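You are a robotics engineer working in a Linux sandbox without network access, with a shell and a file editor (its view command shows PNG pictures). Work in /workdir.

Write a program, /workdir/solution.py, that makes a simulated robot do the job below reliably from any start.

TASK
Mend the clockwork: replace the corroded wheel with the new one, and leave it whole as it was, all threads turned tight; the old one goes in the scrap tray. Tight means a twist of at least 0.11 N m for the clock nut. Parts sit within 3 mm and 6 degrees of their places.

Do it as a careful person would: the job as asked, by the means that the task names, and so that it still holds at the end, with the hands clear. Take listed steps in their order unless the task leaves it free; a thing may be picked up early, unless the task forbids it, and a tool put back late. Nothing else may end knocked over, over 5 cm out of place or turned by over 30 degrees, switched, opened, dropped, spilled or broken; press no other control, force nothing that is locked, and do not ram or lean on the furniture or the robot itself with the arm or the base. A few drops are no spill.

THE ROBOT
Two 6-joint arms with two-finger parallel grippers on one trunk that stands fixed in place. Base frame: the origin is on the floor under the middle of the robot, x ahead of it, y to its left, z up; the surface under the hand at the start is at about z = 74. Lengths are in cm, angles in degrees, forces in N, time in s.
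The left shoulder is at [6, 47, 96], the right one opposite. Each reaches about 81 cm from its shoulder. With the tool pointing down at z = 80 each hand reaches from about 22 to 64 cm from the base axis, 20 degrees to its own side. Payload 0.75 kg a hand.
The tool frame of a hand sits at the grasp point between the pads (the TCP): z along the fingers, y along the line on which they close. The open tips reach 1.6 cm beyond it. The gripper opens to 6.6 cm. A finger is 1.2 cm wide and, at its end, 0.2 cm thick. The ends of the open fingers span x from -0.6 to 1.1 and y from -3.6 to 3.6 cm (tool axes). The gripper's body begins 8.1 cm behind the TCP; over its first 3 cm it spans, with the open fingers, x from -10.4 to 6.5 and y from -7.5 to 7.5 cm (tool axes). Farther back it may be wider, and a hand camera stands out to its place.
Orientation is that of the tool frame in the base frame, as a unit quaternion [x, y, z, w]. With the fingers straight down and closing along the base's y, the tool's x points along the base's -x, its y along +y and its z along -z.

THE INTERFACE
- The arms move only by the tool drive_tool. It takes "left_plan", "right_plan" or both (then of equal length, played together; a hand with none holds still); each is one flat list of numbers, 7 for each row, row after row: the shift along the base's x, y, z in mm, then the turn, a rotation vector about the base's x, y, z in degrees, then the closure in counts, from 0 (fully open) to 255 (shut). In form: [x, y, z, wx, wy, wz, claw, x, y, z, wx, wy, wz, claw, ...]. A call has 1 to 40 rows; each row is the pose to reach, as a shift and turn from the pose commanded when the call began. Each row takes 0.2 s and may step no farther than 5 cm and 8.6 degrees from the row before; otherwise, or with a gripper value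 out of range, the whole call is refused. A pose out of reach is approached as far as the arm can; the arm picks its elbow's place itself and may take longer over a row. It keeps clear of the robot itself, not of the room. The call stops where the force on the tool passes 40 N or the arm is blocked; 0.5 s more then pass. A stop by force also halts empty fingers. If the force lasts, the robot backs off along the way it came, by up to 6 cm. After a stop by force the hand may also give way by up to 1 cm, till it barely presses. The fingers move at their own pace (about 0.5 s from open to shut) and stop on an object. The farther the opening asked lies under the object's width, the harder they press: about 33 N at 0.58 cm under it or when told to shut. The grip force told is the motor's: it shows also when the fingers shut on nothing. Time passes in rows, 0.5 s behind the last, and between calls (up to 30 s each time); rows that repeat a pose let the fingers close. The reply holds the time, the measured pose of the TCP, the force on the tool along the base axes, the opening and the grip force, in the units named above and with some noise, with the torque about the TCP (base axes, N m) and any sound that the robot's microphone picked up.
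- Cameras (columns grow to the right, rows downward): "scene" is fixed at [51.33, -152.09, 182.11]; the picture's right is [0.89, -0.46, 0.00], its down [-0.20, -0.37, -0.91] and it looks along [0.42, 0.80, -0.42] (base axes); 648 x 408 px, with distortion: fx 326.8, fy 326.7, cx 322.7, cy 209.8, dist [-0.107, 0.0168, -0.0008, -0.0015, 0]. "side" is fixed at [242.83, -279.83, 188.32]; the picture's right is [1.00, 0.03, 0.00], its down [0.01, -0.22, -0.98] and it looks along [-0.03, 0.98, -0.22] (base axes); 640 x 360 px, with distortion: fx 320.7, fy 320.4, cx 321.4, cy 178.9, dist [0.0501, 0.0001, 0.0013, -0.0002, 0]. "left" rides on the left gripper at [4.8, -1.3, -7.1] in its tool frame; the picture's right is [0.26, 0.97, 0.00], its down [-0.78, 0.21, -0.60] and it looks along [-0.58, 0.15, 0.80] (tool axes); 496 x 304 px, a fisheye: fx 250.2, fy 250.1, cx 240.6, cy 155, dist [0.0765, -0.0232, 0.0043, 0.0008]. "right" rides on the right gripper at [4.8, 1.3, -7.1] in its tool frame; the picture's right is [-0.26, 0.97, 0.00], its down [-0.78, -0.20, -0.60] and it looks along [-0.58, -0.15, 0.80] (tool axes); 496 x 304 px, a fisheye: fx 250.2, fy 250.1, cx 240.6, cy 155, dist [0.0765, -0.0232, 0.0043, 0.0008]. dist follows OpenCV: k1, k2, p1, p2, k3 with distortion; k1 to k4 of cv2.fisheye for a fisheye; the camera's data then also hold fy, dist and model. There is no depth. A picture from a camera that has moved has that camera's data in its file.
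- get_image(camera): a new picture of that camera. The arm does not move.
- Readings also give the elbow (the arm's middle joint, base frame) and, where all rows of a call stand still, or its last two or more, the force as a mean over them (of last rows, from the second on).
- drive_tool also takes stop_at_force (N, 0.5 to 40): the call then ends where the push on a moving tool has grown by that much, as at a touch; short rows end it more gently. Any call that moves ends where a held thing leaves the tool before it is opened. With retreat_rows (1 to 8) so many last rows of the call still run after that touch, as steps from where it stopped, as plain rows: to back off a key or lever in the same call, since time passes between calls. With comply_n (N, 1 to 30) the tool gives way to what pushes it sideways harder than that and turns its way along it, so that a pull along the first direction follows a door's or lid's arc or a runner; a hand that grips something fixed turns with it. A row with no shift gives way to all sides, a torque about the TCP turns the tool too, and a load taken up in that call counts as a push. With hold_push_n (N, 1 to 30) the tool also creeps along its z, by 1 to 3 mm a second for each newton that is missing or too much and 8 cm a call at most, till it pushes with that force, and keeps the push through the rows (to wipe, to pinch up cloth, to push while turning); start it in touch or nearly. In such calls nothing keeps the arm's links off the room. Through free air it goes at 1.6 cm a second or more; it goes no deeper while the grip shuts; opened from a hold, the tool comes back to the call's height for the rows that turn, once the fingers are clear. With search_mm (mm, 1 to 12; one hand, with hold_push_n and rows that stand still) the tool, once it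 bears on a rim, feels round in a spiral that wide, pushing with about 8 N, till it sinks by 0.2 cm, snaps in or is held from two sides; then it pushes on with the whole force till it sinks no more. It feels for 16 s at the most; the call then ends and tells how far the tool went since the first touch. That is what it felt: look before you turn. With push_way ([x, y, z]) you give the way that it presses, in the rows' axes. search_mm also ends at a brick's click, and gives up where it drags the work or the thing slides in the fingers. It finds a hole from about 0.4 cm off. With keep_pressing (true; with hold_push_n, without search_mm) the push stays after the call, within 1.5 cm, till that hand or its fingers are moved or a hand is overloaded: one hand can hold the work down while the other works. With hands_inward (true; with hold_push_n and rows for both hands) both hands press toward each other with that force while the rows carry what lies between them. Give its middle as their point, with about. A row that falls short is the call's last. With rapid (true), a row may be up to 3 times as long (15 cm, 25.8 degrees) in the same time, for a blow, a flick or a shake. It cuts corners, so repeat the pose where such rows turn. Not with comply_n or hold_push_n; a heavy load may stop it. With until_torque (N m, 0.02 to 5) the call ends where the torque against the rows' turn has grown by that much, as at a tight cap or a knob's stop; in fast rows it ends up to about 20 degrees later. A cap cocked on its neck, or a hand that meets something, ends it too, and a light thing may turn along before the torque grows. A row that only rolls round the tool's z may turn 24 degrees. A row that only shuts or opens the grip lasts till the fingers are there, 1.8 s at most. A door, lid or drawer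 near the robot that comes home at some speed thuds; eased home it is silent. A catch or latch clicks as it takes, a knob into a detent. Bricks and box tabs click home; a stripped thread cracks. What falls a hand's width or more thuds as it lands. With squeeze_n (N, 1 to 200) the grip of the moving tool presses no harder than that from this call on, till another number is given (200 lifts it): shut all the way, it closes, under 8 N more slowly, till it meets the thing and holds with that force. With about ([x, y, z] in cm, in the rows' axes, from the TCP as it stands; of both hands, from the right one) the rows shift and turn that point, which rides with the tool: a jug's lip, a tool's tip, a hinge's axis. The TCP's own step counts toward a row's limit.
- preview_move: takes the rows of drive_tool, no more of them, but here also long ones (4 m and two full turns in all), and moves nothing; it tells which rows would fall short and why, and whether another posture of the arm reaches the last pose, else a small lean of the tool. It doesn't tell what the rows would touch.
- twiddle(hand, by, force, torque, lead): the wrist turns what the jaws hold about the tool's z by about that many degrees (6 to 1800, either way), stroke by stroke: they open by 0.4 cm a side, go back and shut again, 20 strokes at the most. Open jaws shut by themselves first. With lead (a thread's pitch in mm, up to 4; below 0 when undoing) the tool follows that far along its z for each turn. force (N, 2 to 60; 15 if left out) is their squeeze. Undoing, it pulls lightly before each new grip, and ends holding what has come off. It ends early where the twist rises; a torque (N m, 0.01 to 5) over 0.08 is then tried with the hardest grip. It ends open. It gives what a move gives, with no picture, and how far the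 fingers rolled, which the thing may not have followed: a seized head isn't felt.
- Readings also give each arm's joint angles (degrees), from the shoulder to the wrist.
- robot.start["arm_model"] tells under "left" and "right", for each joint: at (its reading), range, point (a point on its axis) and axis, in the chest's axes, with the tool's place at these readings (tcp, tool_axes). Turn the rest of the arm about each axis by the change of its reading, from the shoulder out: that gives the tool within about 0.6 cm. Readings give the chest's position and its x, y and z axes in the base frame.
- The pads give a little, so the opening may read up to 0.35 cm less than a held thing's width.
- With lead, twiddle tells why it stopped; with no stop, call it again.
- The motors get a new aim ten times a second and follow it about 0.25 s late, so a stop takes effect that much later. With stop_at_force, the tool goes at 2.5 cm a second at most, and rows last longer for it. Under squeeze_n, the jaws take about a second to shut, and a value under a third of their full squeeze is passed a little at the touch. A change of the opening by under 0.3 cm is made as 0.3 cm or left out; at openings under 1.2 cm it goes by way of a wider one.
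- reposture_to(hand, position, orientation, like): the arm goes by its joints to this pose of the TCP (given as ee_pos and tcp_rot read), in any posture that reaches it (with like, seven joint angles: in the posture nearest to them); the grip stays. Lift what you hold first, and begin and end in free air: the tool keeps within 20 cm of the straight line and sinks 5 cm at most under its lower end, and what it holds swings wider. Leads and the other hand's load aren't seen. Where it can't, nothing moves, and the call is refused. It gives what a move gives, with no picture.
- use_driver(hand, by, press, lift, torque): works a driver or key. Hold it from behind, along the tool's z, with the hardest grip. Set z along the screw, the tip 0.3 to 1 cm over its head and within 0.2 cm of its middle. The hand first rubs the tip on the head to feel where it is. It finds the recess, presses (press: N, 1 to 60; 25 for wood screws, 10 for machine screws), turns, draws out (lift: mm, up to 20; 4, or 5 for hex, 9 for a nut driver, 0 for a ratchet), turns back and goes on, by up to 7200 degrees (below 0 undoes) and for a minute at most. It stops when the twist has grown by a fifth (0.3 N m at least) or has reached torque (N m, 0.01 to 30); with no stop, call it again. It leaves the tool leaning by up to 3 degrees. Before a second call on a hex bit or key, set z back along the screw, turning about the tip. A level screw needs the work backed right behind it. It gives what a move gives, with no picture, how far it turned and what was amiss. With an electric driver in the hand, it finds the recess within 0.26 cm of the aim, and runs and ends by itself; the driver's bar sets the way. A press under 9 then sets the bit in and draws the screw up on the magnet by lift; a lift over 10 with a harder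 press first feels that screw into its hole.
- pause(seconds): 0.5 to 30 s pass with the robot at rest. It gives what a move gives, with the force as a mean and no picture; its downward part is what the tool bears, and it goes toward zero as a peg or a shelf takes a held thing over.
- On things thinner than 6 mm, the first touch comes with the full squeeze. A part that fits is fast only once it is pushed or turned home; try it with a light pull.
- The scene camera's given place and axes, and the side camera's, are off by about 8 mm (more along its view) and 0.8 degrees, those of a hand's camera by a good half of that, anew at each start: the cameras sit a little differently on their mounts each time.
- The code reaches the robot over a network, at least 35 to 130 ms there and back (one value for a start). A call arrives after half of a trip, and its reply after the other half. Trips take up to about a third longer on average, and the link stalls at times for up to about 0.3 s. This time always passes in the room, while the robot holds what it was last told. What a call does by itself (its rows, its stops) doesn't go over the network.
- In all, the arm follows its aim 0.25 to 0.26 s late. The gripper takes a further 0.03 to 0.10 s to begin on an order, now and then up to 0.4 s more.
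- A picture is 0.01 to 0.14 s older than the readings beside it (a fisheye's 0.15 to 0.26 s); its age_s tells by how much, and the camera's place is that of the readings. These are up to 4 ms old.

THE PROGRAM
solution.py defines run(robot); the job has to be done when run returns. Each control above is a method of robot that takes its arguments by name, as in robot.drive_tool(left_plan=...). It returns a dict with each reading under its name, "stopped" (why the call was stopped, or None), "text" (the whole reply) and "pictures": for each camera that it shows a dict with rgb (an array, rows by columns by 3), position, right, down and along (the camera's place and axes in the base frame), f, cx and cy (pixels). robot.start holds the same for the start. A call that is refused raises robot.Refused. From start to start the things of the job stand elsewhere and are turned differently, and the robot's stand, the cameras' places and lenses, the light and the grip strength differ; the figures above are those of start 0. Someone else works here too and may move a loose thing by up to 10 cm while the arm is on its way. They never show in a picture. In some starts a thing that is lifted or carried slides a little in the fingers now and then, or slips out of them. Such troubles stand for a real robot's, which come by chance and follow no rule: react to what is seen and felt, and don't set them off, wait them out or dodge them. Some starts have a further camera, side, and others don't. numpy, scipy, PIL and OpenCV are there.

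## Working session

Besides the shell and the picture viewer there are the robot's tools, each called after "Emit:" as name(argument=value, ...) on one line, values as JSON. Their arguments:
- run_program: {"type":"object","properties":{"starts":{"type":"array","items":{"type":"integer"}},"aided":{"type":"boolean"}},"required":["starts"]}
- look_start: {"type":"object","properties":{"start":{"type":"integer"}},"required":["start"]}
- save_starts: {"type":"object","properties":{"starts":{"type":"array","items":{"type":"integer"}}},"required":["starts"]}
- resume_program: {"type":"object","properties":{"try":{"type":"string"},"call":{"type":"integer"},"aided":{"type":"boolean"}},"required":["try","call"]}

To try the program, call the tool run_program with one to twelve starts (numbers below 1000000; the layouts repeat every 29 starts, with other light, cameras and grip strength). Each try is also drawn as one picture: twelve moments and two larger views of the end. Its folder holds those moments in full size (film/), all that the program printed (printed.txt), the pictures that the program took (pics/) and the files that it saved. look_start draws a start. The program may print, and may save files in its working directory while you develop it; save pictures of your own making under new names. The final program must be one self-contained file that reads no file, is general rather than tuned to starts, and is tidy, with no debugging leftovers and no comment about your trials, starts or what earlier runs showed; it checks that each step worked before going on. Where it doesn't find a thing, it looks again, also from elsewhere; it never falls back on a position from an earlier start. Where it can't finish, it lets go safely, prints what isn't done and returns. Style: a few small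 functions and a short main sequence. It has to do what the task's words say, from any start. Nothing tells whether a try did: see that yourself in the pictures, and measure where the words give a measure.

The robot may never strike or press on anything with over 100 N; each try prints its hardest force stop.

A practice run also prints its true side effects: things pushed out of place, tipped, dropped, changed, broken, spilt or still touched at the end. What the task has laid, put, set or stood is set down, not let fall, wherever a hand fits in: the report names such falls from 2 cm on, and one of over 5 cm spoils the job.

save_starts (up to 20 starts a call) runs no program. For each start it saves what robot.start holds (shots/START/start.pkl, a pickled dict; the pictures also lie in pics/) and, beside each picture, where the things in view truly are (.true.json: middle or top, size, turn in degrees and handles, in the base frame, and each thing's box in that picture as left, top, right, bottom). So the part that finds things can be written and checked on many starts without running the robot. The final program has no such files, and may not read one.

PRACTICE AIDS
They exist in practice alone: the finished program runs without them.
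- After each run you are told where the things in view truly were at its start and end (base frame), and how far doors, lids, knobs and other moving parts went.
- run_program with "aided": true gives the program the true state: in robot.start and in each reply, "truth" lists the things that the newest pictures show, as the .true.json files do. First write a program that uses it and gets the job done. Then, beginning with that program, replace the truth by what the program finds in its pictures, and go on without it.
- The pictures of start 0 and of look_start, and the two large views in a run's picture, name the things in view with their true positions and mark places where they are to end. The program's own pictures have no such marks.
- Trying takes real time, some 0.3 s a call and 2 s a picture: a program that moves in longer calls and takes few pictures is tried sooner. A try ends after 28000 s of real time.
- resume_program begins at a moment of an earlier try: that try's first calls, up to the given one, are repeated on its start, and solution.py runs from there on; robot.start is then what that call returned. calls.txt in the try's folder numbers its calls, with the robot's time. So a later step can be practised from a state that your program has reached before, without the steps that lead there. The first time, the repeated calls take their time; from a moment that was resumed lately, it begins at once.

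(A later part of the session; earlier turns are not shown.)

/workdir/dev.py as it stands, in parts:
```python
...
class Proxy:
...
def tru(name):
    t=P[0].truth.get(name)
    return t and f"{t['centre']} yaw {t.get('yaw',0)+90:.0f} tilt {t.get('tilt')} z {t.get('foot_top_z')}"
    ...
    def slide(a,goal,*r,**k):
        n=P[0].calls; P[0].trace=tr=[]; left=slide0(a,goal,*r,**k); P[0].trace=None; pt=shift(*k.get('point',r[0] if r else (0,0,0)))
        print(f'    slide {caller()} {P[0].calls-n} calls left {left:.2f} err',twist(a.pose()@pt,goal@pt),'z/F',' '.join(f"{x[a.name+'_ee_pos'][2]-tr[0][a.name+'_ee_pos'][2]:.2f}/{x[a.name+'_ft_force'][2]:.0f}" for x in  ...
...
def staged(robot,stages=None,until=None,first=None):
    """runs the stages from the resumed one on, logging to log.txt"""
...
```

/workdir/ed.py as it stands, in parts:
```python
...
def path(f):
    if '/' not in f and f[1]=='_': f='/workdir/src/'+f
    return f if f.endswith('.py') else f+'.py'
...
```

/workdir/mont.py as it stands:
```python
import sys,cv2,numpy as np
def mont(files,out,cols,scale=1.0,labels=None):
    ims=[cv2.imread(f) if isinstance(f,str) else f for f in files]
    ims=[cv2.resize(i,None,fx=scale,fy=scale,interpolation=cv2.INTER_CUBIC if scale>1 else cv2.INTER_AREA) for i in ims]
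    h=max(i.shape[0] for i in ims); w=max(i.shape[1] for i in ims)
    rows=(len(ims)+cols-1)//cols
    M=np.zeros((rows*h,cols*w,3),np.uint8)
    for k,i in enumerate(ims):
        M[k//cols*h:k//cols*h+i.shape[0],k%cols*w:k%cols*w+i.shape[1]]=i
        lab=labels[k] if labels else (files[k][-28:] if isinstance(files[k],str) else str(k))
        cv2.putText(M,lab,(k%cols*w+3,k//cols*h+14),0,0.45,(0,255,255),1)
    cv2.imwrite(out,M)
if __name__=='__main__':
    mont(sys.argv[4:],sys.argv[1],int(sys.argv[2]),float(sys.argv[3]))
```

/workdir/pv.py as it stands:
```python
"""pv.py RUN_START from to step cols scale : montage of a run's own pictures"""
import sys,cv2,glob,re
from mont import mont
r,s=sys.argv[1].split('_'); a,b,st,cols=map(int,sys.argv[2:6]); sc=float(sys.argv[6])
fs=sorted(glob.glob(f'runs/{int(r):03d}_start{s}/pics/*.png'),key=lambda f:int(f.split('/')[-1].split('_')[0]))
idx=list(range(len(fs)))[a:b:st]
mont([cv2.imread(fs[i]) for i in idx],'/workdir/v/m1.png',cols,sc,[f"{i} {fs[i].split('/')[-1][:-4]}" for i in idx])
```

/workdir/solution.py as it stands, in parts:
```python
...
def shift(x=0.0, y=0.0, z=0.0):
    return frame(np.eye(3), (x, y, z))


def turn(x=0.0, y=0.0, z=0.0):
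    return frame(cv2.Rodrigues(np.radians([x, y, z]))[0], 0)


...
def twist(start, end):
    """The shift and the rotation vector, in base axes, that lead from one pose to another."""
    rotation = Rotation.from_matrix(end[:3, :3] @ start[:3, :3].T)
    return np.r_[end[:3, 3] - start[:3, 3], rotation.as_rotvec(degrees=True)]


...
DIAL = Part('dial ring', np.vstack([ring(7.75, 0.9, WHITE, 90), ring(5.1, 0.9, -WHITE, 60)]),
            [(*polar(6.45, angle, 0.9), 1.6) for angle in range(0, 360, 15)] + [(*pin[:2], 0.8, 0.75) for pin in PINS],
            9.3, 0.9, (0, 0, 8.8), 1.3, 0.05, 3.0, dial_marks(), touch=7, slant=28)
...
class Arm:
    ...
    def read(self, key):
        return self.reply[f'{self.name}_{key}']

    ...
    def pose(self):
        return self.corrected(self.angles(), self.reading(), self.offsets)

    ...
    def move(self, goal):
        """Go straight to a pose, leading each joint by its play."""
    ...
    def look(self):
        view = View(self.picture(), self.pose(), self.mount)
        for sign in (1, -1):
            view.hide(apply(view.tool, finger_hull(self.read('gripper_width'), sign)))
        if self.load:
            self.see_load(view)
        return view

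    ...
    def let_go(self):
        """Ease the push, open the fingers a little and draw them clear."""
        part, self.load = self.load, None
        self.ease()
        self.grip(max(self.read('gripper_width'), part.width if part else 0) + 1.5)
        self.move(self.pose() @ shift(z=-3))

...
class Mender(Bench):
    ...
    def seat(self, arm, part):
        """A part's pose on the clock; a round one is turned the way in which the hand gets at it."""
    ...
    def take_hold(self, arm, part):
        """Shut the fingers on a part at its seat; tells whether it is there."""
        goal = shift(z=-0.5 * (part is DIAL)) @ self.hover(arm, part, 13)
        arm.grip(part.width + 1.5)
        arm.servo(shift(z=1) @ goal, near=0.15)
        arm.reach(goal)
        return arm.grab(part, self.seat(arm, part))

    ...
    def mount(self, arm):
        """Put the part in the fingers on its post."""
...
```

```bash
cd /workdir; cat > x10.py <<'E'
import sys; sys.path.insert(0,'/workdir')
from dev import *
def trial(b):
    a=b.worker
    def gap(tag):
        with contextlib.redirect_stdout(None):
            held=a.held; a.look(); g=twist(np.eye(4),inv(b.seat(a,DIAL))@a.pose()@a.held); h=twist(inv(held),inv(a.held)); a.held=held
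        print('##',tag,'GAP',g,'inhand',h,'F',a.read('ft_force'),'T',a.read('wrist_torque'),tru('dial ring'))
    for sag in 4,6,8,2,10:
        b.take_hold(a,DIAL); gap(f'sag {sag} gripped')
        a.move(a.pose()@shift(z=1)@turn(x=-sag*a.side)@shift(z=-1)); gap('tilted'); start=a.pose()
        left=a.slide(shift(z=3.76)@start,force=11,guided=9); gap(f'left {left:.2f}')
        if left<0.1: b.fitted.remove(DIAL); a.look(); b.mount(a)
        else: a.slide(start,guided=9); a.let_go()
def run(robot): staged(robot,stages=[('x',None)]*2+[('trial',trial)])
E
cp x10.py solution.py; grep get_image runs/073_start153/calls.txt | awk '{printf "%d:%s(%s) ", NR+2,$1,$2}' | tail -c 420; python3 pv.py 73_153 -21 -9 1 4 0.7
```

```text
(843.8) 60:665(844.8) 61:705(877.5) 62:712(888.6) 63:724(900.3) 64:735(915.2) 65:737(916.8) 66:752(928.7) 67:759(942.2) 68:773(955.6) 69:783(968.0) 70:787(970.7) 71:812(1002.8) 72:818(1009.1) 73:820(1010.5) 74:843(1032.7) 75:847(1040.0) 76:860(1052.6) 77:871(1066.3) 78:873(1067.4) 79:896(1086.0) 80:903(1098.0) 81:914(1108.8) 82:923(1121.0) 83:926(1122.8) 84:940(1133.9) 85:1006(1259.2) 86:1017(1270.7) 87:1036(1290.5) 
```

Emit:
resume_program(try="074_start145", call=294, aided=true)

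```text
start 145: the program ran to its end; ended at 514 s after 190 calls; force stops 0; side effects: none; picture: runs/075_start145/film.png
truly, at the start (base frame, cm): clock movement middle [46.3, -5.0, 80.8], turned -74.0 degrees; hour wheel middle [46.3, -5.0, 83.3], turned -74.0 degrees; new wheel middle [53.9, 20.1, 74.9], turned 165.0 degrees; dial ring middle [47.0, -4.8, 83.2], turned -74.0 degrees; minute hand middle [49.5, -4.0, 85.8], turned -74.0 degrees; hour hand middle [48.5, -4.3, 84.7], turned -74.0 degrees; clock nut middle [46.3, -5.0, 87.1], turned -74.0 degrees; corroded wheel middle [42.6, -2.9, 81.7], turned -74.0 degrees; scrap tray top [52.0, -36.0, 74.4], turned -90.0 degrees; scrap tray middle [52.0, -36.0, 75.2], turned -90.0 degrees
truly, at the end (base frame, cm): clock movement middle [46.3, -5.0, 80.8], turned -74.0 degrees; hour wheel middle [46.3, -5.0, 83.3], turned -74.0 degrees; new wheel middle [53.9, 20.1, 74.9], turned 165.0 degrees; dial ring middle [47.0, -4.8, 83.2], turned -74.0 degrees; minute hand middle [51.7, -22.4, 74.5], turned -76.0 degrees; hour hand middle [31.6, 9.0, 74.5], turned -31.0 degrees; clock nut middle [30.3, -19.4, 74.7], turned -9.0 degrees; corroded wheel middle [42.6, -2.9, 81.7], turned -74.0 degrees; scrap tray top [52.0, -36.0, 74.4], turned -90.0 degrees; scrap tray middle [52.0, -36.0, 75.2], turned -90.0 degrees; leaflet middle [72.0, -32.8, 87.3], turned -91.0 degrees
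done trial  lost [] calls 190 pics 20 real 239
```

```bash
cd /workdir; cp old/solution_073.py solution.py; grep "##\|slide attempt\|Error" runs/075_start145/log.txt | sed 's/  */ /g' | cut -c1-230
```

```text
## sag 4 gripped GAP [ 0.03 -0.01 0.02 -0.05 -0.21 -0.17] inhand [ 0.01 0.02 -0.03 0.37 0.15 0.18] F [2.8, 4.4, 7.8] T [-0.11, 0.02, -0.08] [47.0, -4.8, 83.3] yaw 16 tilt 0 z [82.8, 83.7]
## tilted GAP [ 0.01 0.01 0.32 -0.17 -3.48 -0.12] inhand [ 0.01 0. -0.02 0.16 -0.16 -0.69] F [6.4, 7.2, -3.2] T [-0.05, 0.17, -0.21] [47.0, -4.8, 83.6] yaw 16 tilt 3 z [82.7, 84.6]
 slide attempt 8 calls left 2.98 err [ 0.02 0.01 2.98 0.27 -0.19 0.24] z/F 0.00/-4 0.00/-6 0.14/-7 0.27/-8 0.44/-8 0.62/-9 0.73/-9 0.78/-13
## left 2.98 GAP [ 0.03 0.11 0.8 -5.08 -1.54 0.09] inhand [-0.06 -0.18 0.16 4.86 -1.8 -1.26] F [6.4, 8.3, -12.7] T [0.1, 0.07, -0.46] [46.9, -4.7, 84.2] yaw 16 tilt 6 z [82.7, 85.8]
 slide attempt 14 calls left 0.09 err [ 0. 0.07 -0.09 -1.25 1.05 0.26] z/F 0.00/-8 -0.01/-7 -0.02/-5 -0.04/-3 -0.12/-2 -0.19/-2 -0.24/0 -0.33/2 -0.44/1 -0.54/2 -0.59/1 -0.64/2 -0.69/4 -0.73/8
## sag 6 gripped GAP [ 0.03 -0.01 -0.02 -0.09 -0.37 -0.07] inhand [-0.01 -0.04 0. 0.21 0.02 -0.15] F [1.7, 0.0, 1.2] T [0.08, -0.18, -0.01] [46.9, -4.8, 83.2] yaw 16 tilt 0 z [82.8, 83.7]
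## tilted GAP [ 0.05 -0.02 0.48 -0.22 -5.55 -0.22] inhand [-0. -0.03 -0. -0.23 -0.29 -0.64] F [5.6, 5.2, 1.1] T [-0.01, 0.18, -0.21] [46.9, -4.8, 83.8] yaw 16 tilt 5 z [82.6, 85.1]
 slide attempt 9 calls left 3.02 err [ 0.18 0.06 3.02 0.37 -0.42 0.34] z/F 0.00/-1 0.00/-4 0.00/-4 0.08/-6 0.25/-7 0.36/-8 0.44/-10 0.70/-8 0.75/-14
## left 3.02 GAP [-0.09 0. 0.75 -4.75 -2.67 -1.26] inhand [-0.09 -0.27 0.23 4.1 -2.61 -0.16] F [7.2, 8.5, -13.7] T [0.18, 0.07, -0.33] [46.8, -4.9, 84.3] yaw 15 tilt 6 z [82.6, 85.9]
 slide attempt 13 calls left 0.08 err [ 0.01 0.08 -0.08 -0.39 0.43 -0.05] z/F 0.00/-9 -0.01/-3 -0.06/-2 -0.14/-1 -0.24/-2 -0.32/-1 -0.37/2 -0.45/2 -0.56/2 -0.58/2 -0.64/2 -0.66/2 -0.68/8
## sag 8 gripped GAP [ 0.03 -0.06 -0.05 -0.2 -0.44 -0.15] inhand [0.03 0.08 0.12 0.19 0.44 0.15] F [-3.9, -4.8, 0.9] T [-0.02, -0.04, -0.21] [47.0, -4.8, 83.2] yaw 16 tilt 0 z [82.8, 83.7]
## tilted GAP [ 0.06 0.03 0.32 0.71 -6.36 -0. ] inhand [-0.02 0.03 0.25 -1.93 -1.21 -0.63] F [3.4, 5.0, -1.4] T [-0.08, 0.38, -0.38] [46.9, -4.8, 84.0] yaw 16 tilt 7 z [82.5, 85.4]
 slide attempt 9 calls left 2.95 err [ 0.14 0.04 2.95 0.14 -0.36 0.07] z/F 0.00/-4 0.01/-6 0.05/-8 0.31/-6 0.42/-8 0.55/-9 0.66/-10 0.74/-11 0.82/-13
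## left 2.95 GAP [-0.06 -0.01 0.72 -4.59 -3.03 -0.75] inhand [-0.1 -0.12 0.39 3.39 -4.12 -0.32] F [7.2, 9.8, -13.0] T [0.07, 0.26, -0.39] [46.8, -4.8, 84.3] yaw 15 tilt 6 z [82.6, 85.9]
 slide attempt 10 calls left 0.66 err [ 0.02 0.04 -0.66 -0.53 0.76 -0.56] z/F 0.00/-9 -0.01/-6 -0.04/-3 -0.12/-3 -0.17/-3 -0.18/0 -0.18/2 -0.18/4 -0.19/6 -0.20/8
## sag 2 gripped GAP [-0.01 -0.02 -0.02 -0.15 -0.22 -0.11] inhand [-0.01 0.01 -0.01 0.33 0.35 0.12] F [-1.4, -0.2, 0.7] T [0.11, -0.09, -0.2] [46.9, -4.8, 83.2] yaw 16 tilt 0 z [82.8, 83.7]
## tilted GAP [ 0. -0.03 0.12 -0.25 -1.96 -0.08] inhand [-0.01 0.01 -0.02 0.21 0.19 -0.19] F [6.4, 5.4, -1.2] T [-0.08, 0.17, -0.14] [46.9, -4.8, 83.4] yaw 16 tilt 2 z [82.7, 84.2]
 slide attempt 8 calls left 2.92 err [ 0.05 -0.02 2.92 0.19 -0.12 0.24] z/F 0.00/-4 0.01/-5 0.10/-7 0.26/-7 0.44/-8 0.64/-10 0.73/-10 0.85/-13
## left 2.92 GAP [-0.02 0.08 0.48 -4.62 0.91 -0.01] inhand [-0.08 -0.16 0.2 4.44 -2.49 -0.56] F [7.8, 7.8, -12.6] T [0.05, 0.12, -0.16] [46.9, -4.8, 84.0] yaw 16 tilt 6 z [82.6, 85.3]
 slide attempt 14 calls left 0.14 err [ 0. 0.04 -0.14 -1.14 0.98 0.15] z/F 0.00/-7 -0.01/-6 -0.03/-4 -0.11/-2 -0.21/-1 -0.31/-1 -0.44/-1 -0.50/-0 -0.60/-0 -0.68/-0 -0.75/0 -0.76/2 -0.76/6 -0.77/10
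## sag 10 gripped GAP [-0. 0. -0.02 -0.23 -0.32 -0.14] inhand [-0. -0.02 0.04 0.07 0.36 -0.2 ] F [-3.3, -4.9, 0.8] T [0.15, -0.27, -0.18] [46.9, -4.8, 83.3] yaw 16 tilt 0 z [82.8, 83.7]
## tilted GAP [-0.02 0.02 0.59 -0.16 -6.81 -0.25] inhand [-0.05 0. 0.09 -0.86 -2.77 -0.55] F [4.6, 6.0, -0.8] T [-0.17, 0.55, -0.25] [46.9, -4.8, 84.0] yaw 16 tilt 7 z [82.5, 85.4]
 slide attempt 5 calls left 3.64 err [-0.01 0.02 3.64 0.26 -0.05 -0.05] z/F 0.00/-4 0.00/-6 0.01/-9 0.02/-10 0.12/-12
## left 3.64 GAP [-0.02 0.01 0.69 -0.84 -6.48 -0.19] inhand [-0.05 -0.01 0.09 -0.4 -2.98 -0.59] F [7.1, 8.3, -12.4] T [0.03, 0.25, -0.19] [46.9, -4.8, 84.0] yaw 16 tilt 6 z [82.5, 85.5]
 slide attempt 9 calls left 0.15 err [-0.02 0.01 -0.15 -0.02 0.16 -0.09] z/F 0.00/-9 0.00/-9 0.00/-7 0.00/-4 0.00/-3 0.00/-3 0.00/-0 0.00/0 0.00/1
```

View /workdir/v/m1.png

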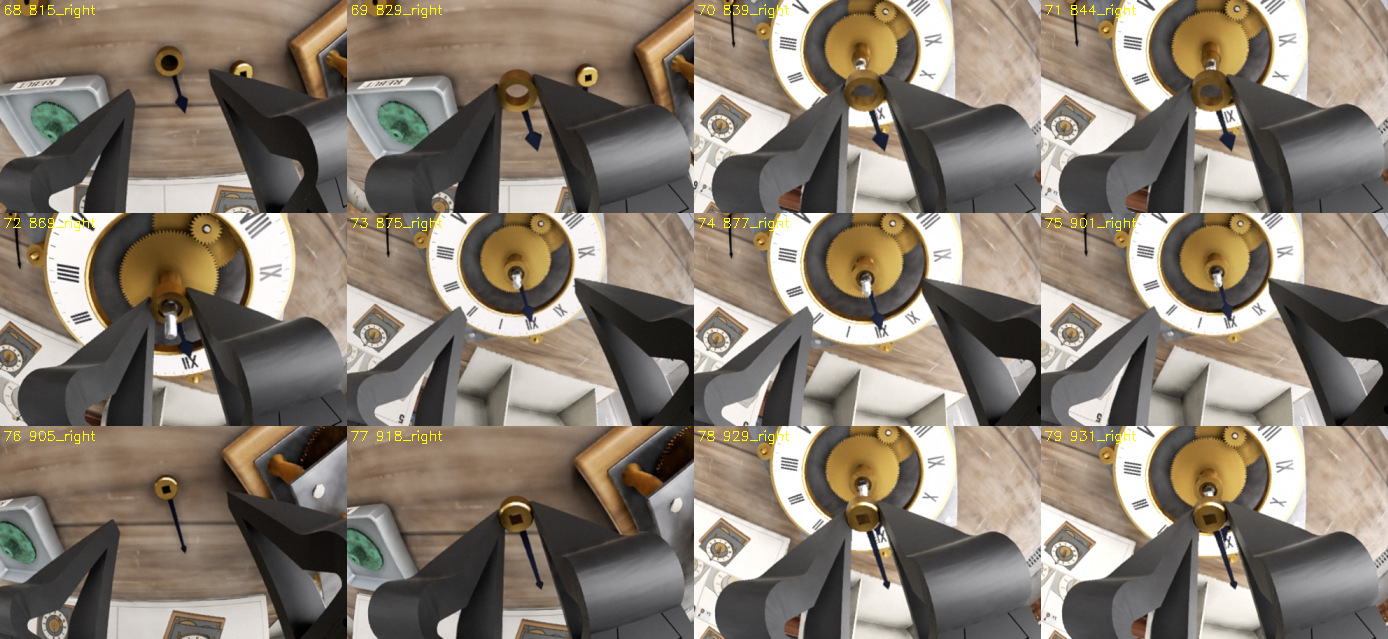

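```bash
cd /workdir && ls && wc -l src/*.py && cat src/d_arm.py
```

```text
__pycache__
an1.py
an10.py
an2.py
an3.py
an4.py
an5.py
an6.py
an7.py
an8.py
an9.py
arm.py
ba1.pkl
ba1.py
ba2.py
ba3.pkl
ba3.py
ba4.py
ba5.py
build.sh
cases.pkl
dd.py
dev.py
dv.py
e1.py
e2.py
e3.py
e4.py
e5.py
e6.py
e7.py
ed.py
ends.py
full.py
g1.py
g2.py
g3.py
g4.py
h0.txt
h1.txt
hands.pkl
hy.py
hz.py
job.py
lay.py
lg.sh
lib0.py
mont.py
old
p1.py
p2.py
pics
pv.py
pv2.py
runs
shots
sl.sh
sm.py
solution.py
src
st1.py
start0
state.pkl
state_dial.pkl
state_dialgrip.pkl
state_dialheld.pkl
state_hands.pkl
state_hour.pkl
state_hw.pkl
state_loose.pkl
state_loose2.pkl
state_minu.pkl
state_nut.pkl
state_oldheld.pkl
state_overold.pkl
summ.py
t1.py
t10.py
t11.py
t12.py
t13.py
t14.py
t15.py
t16.py
t17.py
t18.py
t19.py
t2.py
t20.py
t21.py
t22.py
t23.py
t24.py
t25.py
t26.py
t3.py
t4.py
t5.py
t6.py
t7.py
t8.py
t9.py
tab.py
tr.py
v
vis.py
x1.py
x10.py
x2.py
x3.py
x4.py
x5.py
x6.py
x7.py
x8.py
x9.py
ym.py
zm.py
   88 src/a_geometry.py
  161 src/b_shapes.py
  131 src/c_vision.py
  315 src/d_arm.py
  122 src/e_table.py
  278 src/f_bench.py
  449 src/g_work.py
   19 src/z_main.py
 1563 total
# ---------------------------------------------------------------- moving

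JOINTS = [0, 1, 3, 4, 5, 6]                             # the real joints among the seven readings
PLAY = np.array([0.31, 0.8, 0.38, 0.1, 0.1, 0.32])      # how far each joint trails its command, degrees
SPAN = 59.5                                             # usable distance from shoulder to wrist
WRIST = 20.0                                            # from the wrist to the TCP
ROLL = 165.0                                            # usable roll to either side
CUBE = np.mgrid[-1:1:15j, -1:1:15j, -1:1:15j].reshape(3, -1).T


def within_reach(far, high):
    """Whether the wrist gets so far from the shoulder and so high over it."""
    return np.hypot(far, high) - 0.25 * np.minimum(high, 0) <= SPAN


class Arm:
    """One arm, with its measured joint offsets and camera mount, and the play in its joints."""

    def __init__(self, robot, name):
        self.robot, self.name, self.reply = robot, name, robot.start
        self.side = 1 if name == 'left' else -1
        model, chest = robot.start['arm_model'][name], np.array(robot.start['chest position'])
        self.rest, self.pivots, self.axes = (np.array(model[key], float)[JOINTS] for key in ('at', 'point', 'axis'))
        self.signs = np.array([-self.side, 1, 1, -self.side, 1, -self.side])    # to count both arms' joints alike
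        self.rest, self.pivots, self.axes = self.rest * self.signs, self.pivots + chest, self.axes * self.signs[:, None]
        self.shoulder = self.pivots[1]
        self.tool = frame(Rotation.from_matrix(np.transpose(model['tool_axes'])).as_matrix(), model['tcp'] + chest)
        right, along = (0.256 * self.side, 0.9667, 0), (-0.577, 0.1525 * self.side, 0.8024)
        axes = Rotation.from_matrix(np.transpose([right, np.cross(along, right), along]))
        self.mount = frame(axes.as_matrix(), (4.75, -1.3 * self.side, -7.1))
        self.offsets, self.slack = np.zeros(6), np.zeros(6)
        self.aim, self.claw = DOWN, 0           # the commanded orientation and closure
        self.load, self.held = None, None       # the part in the fingers, and its pose in the tool's frame
        self.snapped = False                    # whether a snap was heard since the last grip

    def read(self, key):
        return self.reply[f'{self.name}_{key}']

    def angles(self):
        return np.array(self.read('joint angles'), float)[JOINTS] * self.signs

    def reading(self):
        return frame(Rotation.from_quat(self.read('tcp_rot')).as_matrix(), self.read('ee_pos'))

    def kinematics(self, angles, point=(0, 0, 0)):
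        """The tool's pose at these angles, and how a point of the tool moves for a degree of each joint."""
        pose, pivots, axes = np.eye(4), [], []
        for pivot, axis, angle in zip(self.pivots, self.axes, angles - self.rest):
            pivots.append(apply(pose, pivot))
            axes.append(pose[:3, :3] @ axis)
            pose = pose @ shift(*pivot) @ turn(*axis * angle) @ shift(*-pivot)
        pose = pose @ self.tool
        return pose, np.hstack([np.radians(np.cross(axes, apply(pose, point) - pivots)), axes]).T

    def solve(self, goal, angles):
        weights = np.array([1, 1, 1, 0.2, 0.2, 0.2])
        for _ in range(30):
            pose, slopes = self.kinematics(angles)
            system = np.vstack([slopes * weights[:, None], 0.003 * np.eye(6)])
            step = np.linalg.lstsq(system, np.r_[twist(pose, goal) * weights, np.zeros(6)], rcond=None)[0]
            angles = angles + step / max(1, abs(step).max() / 15)
            if abs(step).max() < 0.005:
                break
        return angles

    def corrected(self, angles, reading, offsets):
        return self.kinematics(angles + offsets)[0] @ inv(self.kinematics(angles)[0]) @ reading

    def pose(self):
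        return self.corrected(self.angles(), self.reading(), self.offsets)

    def command(self, angles):
        """The commanded pose under which the arm, sagging, comes to these angles."""
        return self.kinematics(angles - (0, 0.5 + 1.3 * np.sin(np.radians(angles[1] + 11)), 0.25, 0, 0, 0))[0]

    def outward(self, position):
        """The direction from the shoulder to a place."""
        return bearing(np.subtract(position[:2], self.shoulder[:2]))

    def lean(self, positions):
        """How far an upright tool has to lean to reach these places."""
        far = norm(positions[..., :2] - self.shoulder[:2], axis=-1)[..., None]
        high = positions[..., 2:] - self.shoulder[2]
        leans = np.radians(np.arange(0, 45, 0.25))
        return 0.25 * (~within_reach(far - WRIST * np.sin(leans), high + WRIST * np.cos(leans))).sum(-1)

    def grasp(self, part, pitch=0.0):
        """The tool's pose in a part's frame."""
        tips = shift(z=part.tips) @ turn(y=-pitch) @ shift(x=PADS, z=TIPS) @ DOWN
        if part is DIAL:    # by its ring, next to six o'clock
            return turn(z=7.5 * self.side) @ shift(x=-6.42) @ turn(z=-90 * self.side) @ tips
        return tips

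    def reaches(self, goal):
        wrist = apply(goal, (0, 0, -WRIST)) - self.shoulder
        return within_reach(norm(wrist[:2]), wrist[2])

    def strained(self, goal):
        """Whether a pose is out of reach, or has the wrist nearly straight."""
        wrist = apply(goal, (0, 0, -WRIST)) - self.shoulder
        forearm = turn(z=bearing(wrist)) @ turn(y=100 - 1.3 * norm(wrist[:2]))
        return not self.reaches(goal) or (inv(forearm) @ goal)[2, 2] > -0.2

    def pitch(self, part, pose, least=0):
        """How far the tool has to lean forward to lift a part from this pose."""
        return next((k for k in range(least, 45) if self.reaches(shift(z=2) @ pose @ self.grasp(part, k))), 45)

    def reachable(self, goal, point=(0, 0, 0)):
        """The goal, leaning about a point of the tool as far as the arm's length asks."""
        pivot = apply(goal, point)
        axis = polar(0.25, self.outward(pivot) - 90)
        for _ in range(160):
            if self.reaches(goal):
                break
            goal = shift(*pivot) @ turn(*axis) @ shift(*-pivot) @ goal
        return goal

    def drive(self, rows, **options):
        """Play rows of shift (cm) and turn; tells whether they ran to their end."""
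        before = self.angles()
        plan = [float(value) for row in rows for value in (*10 * np.array(row[:3]), *row[3:], self.claw)]
        self.reply = self.robot.drive_tool(**{f'{self.name}_plan': plan}, **options)
        self.aim = turn(*rows[-1][3:]) @ self.aim
        self.snapped |= 'heard: snap' in self.reply['text']
        if self.reply['stopped']:
            self.aim = self.reading()
        elif 'out of reach' in self.reply['text']:
            self.aim = self.command(self.angles())
        went = self.angles() - before
        self.slack = np.where(abs(went) > 0.25, np.sign(went) * PLAY, self.slack)
        if self.load and self.read('gripper_width') < self.load.width - 0.6:
            part, self.load = self.load, None
            raise Lost(part, self.pose() @ self.held)
        return not self.reply['stopped']

    def course(self, goal):
        """The joints' readings, and how far they have to turn to bring the tool to a pose."""
        start = self.solve(self.reading(), self.angles())
        true = start + self.offsets
        seed = true + np.eye(6)[5] * -wrap(heading(goal) - heading(self.pose()))
        end = self.solve(self.kinematics(true)[0] @ inv(self.pose()) @ self.reachable(goal), seed) - self.offsets
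        end[5] = np.clip(wrap(end[5]), -ROLL, ROLL)
        return start, np.where(abs(end - start) > (0.05, 0.1, 0.1, 0.2, 0.1, 0.15), end - start, 0)

    def move(self, goal):
        """Go straight to a pose, leading each joint by its play."""
        start, way = self.course(goal)
        lead = np.where(way != 0, np.sign(way) * PLAY, self.slack)
        first, last = self.kinematics(start)[0], self.kinematics(start + way)[0]
        turned = max(norm(self.kinematics(start + part * way)[1][3:] @ way) for part in (0, 0.5, 1))
        count = int(max(norm(twist(first, last)[:3]) / 3.5, turned / 7)) + 1
        path = [self.command(start + self.slack)]
        for part in np.linspace(0, 1, count + 1):
            bow = (first + part * (last - first) - self.kinematics(start + part * way)[0])[:3, 3]
            path.append(shift(*bow) @ self.command(start + lead + part * way))
        path.append(path[-1])
        for begin in range(0, count + 2, 24):
            if not self.drive([twist(path[begin], pose) for pose in path[begin + 1:begin + 25]]):
                return False
        went = self.solve(self.reading(), self.angles()) - start
        self.slack = np.where(abs(went) > 0.08, np.sign(went) * PLAY, np.clip(lead + way - went, -PLAY, PLAY))
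        self.aim = turn(*0.4 * twist(self.aim, self.command(start + went + self.slack))[3:]) @ self.aim
        return True

    def nudge(self, error, point, rolling):
        """One small step: the shift that, through the joints' play, best takes out the error at a point."""
        before, error = self.angles(), np.r_[np.clip(error[:3], -1.2, 1.2), np.clip(error[3:], -5, 5)]
        joints = inv(self.kinematics(before + self.slack)[1])[:, :3]
        slopes = self.kinematics(before + self.offsets, point)[1]
        weights, best = np.array([1, 1, 0.4, 0.02, 0.02, 0.01]), error[:3]
        for spread in (1, 0.25, 0.06):
            shifts = best + spread * CUBE
            leads = self.slack + shifts @ joints.T
            ways = leads - np.clip(leads, -PLAY, PLAY)
            if rolling:
                ways[:, 5] = ways[:, 0] - error[5]
            costs = (((ways @ slopes.T - error) * weights) ** 2).sum(1) + 0.002 * ((shifts - error[:3]) ** 2).sum(1)
            best, lead, way = (values[costs.argmin()] for values in (shifts, leads, ways))
        roll = way[5] + np.sign(way[5]) * PLAY[5] - lead[5] if rolling and abs(way[5]) > 0.08 else 0
        lead[5] += roll
        self.drive([np.r_[best, roll * self.aim[:3, 2]]])
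        went = self.angles() - before
        self.slack = np.where(abs(went) > 0.05, np.sign(went) * PLAY, np.clip(lead, -PLAY, PLAY))

    def error(self, goal, point=(0, 0, 0)):
        return twist(self.pose() @ shift(*point), goal @ shift(*point))

    def servo(self, goal, near=0.1, level=0.25, point=(0, 0, 0), turned=None):
        """Close in on a pose till a point of the tool is near it and level with it, and turned like it."""
        goal = self.reachable(goal, point)
        for attempt in range(12):
            error = self.error(goal, point)
            error[2] *= abs(error[2]) > level
            askew = norm(error[3:]) > (1.8 if attempt < 5 else 4)
            if norm(error[:2]) < near and not error[2] and abs(error[5]) < (turned or 9) and not askew:
                return
            if askew and attempt < 8 or norm(error[:3]) > 1.5:
                self.move(goal)
            else:
                self.nudge(error, point, bool(turned))
            if self.reply['stopped']:
                return

    def slide(self, goal, point=(0, 0, 0), force=7.0, guided=0.0):
        """Go straight up or down to a goal, unless held back with this force; gives the way that is left.

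        The tool steers for the goal, but over the last `guided` cm it lets the work guide it.
        """
        goal = self.reachable(goal, point)
        way = self.error(goal, point)[2]
        sense = np.sign(way)
        for count in range(int(abs(way) / 0.1) + 8):
            error = self.error(goal, point)
            if sense * error[2] < 0.06 or count and -sense * self.read('ft_force')[2] > force:
                break
            step, free = np.array([0, 0, sense * min(0.25, abs(error[2])), 0, 0, 0]), abs(error[2]) > guided
            if free or not count:
                self.nudge(step + free * error * (1, 1, 0, 0, 0, 1), point, True)
            else:
                read, true = (self.kinematics(self.angles() + offsets)[1] for offsets in (0, self.offsets))
                self.drive([read @ np.linalg.solve(true, step)])
        return sense * self.error(goal, point)[2]

    def feel(self):
        """Feel round on a rim till the load sinks in."""
        self.drive([np.zeros(6)] * 2, hold_push_n=2, search_mm=4, push_way=[0, 0, -1])

    def roll(self, angle, rise=0.0, centre=0.0, **options):
        """Turn clockwise, as seen from above, about a point on the tool's x."""
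        count, lever = int(abs(angle) / (8 if centre else 20)) + 1, centre * self.aim[:3, 0]
        rows = [np.r_[0, 0, rise, angle * self.aim[:3, 2]] * min(1, k / count) for k in range(1, count + 2)]
        self.drive([row + np.r_[lever - apply(turn(*row[3:]), lever), 0, 0, 0] for row in rows], **options)

    def grip(self, width, rows=3):
        self.claw = round(np.interp(width, (0, 1, 1.9, 3.5, 5, 6.6), (255, 220, 180, 120, 60, 0)))
        self.drive([np.zeros(6)] * rows)
        return self.read('gripper_width')

    def picture(self):
        return self.robot.get_image(camera=self.name)['pictures'][self.name]

    def look(self):
        view = View(self.picture(), self.pose(), self.mount)
        for sign in (1, -1):
            view.hide(apply(view.tool, finger_hull(self.read('gripper_width'), sign)))
        if self.load:
            self.see_load(view)
        return view

    def reach(self, goal):
        self.slide(goal)
        self.servo(goal, near=0.25, level=1)

    def grab(self, part, pose, turned=0):
        """Shut the fingers on a part at this pose, with the grip turned by so much; tells whether they hold it."""
        held = inv(self.pose()) @ pose @ turn(z=turned)
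        if abs(self.grip(0) - part.width) > 0.4:
            return False
        held = shift(y=-(held @ self.grasp(part))[1, 3]) @ held
        self.load, self.held, self.snapped = part, held if part.marks is None else held @ turn(z=-turned), False
        return True

    def draw_up(self, force):
        """Lift the load off its post, unless it holds there with this force; tells whether it came."""
        part, pose = self.load, self.pose() @ self.held
        if part is DIAL:        # it jams on its pins unless it is level, and held at one side it sags
            level = shift(z=tilt(pose) / 8) @ shift(*pose[:3, 3]) @ turn(z=heading(pose))
            self.move(level @ inv(self.held) @ shift(z=1) @ turn(x=-4 * self.side) @ shift(z=-1))
        start = self.pose()
        if self.slide(shift(z=part.entry + 0.6 + part.radius / 5) @ start, force=force, guided=9) < 0.1:
            return True
        self.slide(start, guided=9)
        return False

    def ease(self):
        self.nudge(np.array([0, 0, 0.1, 0, 0, 0]), (0, 0, 0), False)

    def let_go(self):
        """Ease the push, open the fingers a little and draw them clear."""
        part, self.load = self.load, None
        self.ease()
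        self.grip(max(self.read('gripper_width'), part.width if part else 0) + 1.5)
        self.move(self.pose() @ shift(z=-3))

    def see_load(self, view):
        """Measure how the part sits in the fingers, then leave it out of the view."""
        part, pose = self.load, view.tool @ self.held
        pads = view.tool @ shift(x=PADS, z=1)
        if part is DIAL:
            pose, share = settle([view], part, pose, pads, (0.5, 0.2, 0.4, 5, 3, 4), np.arange(-12, 12, 0.5),
                                 (16, 12, 8, 5, 3, 2), 0.15)
        else:
            pose, _ = search([view], part.outline, pose, 0.72, 0.08,
                             allowed=lambda places: abs(apply(inv(view.tool), places)[:, 1]) < 0.12)
            pose, share = settle([view], part, pose, pads, (0.4, 0.06, 0.2, 1, 3, 3), np.arange(-30, 30, 0.5))
        if share > 0.5:
            self.held = inv(view.tool) @ pose
        radii, heights = (4.85, 8.1) if part is DIAL else (0, part.radius), (0, min(part.height, 1.5))
        for angle in range(0, 360, 15):
            sector = [polar(radius, angle + step, z) for radius in radii for step in (0, 15) for z in heights]
            view.hide(apply(view.tool @ self.held, sector))

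    def measure_mount(self, least):
        """Find how the camera sits from the fingers at three openings, if so much of their edges shows."""
        sights = []
        for width in (1.5, 3.5, 6.6):
            edges = finger_edges(self.grip(width, 4), self.side)
            sights.append((View(self.picture(), DOWN, self.mount), edges))
        guesses = [search([sights[-1][0]], edges, shift(z=z) @ DOWN, 1.2, 0.1)[0] for z in np.arange(-1, 1.1, 0.4)]
        fits = [fit(sights, guess, DOWN @ self.mount, (1, 1, 1, 1.5, 1.5, 1.5), (10, 7, 5, 3, 2, 2))
                for guess in guesses]
        tool, share = max(fits, key=lambda result: result[1])
        if share > least:
            self.mount = inv(tool) @ DOWN @ self.mount
        return share > least
```

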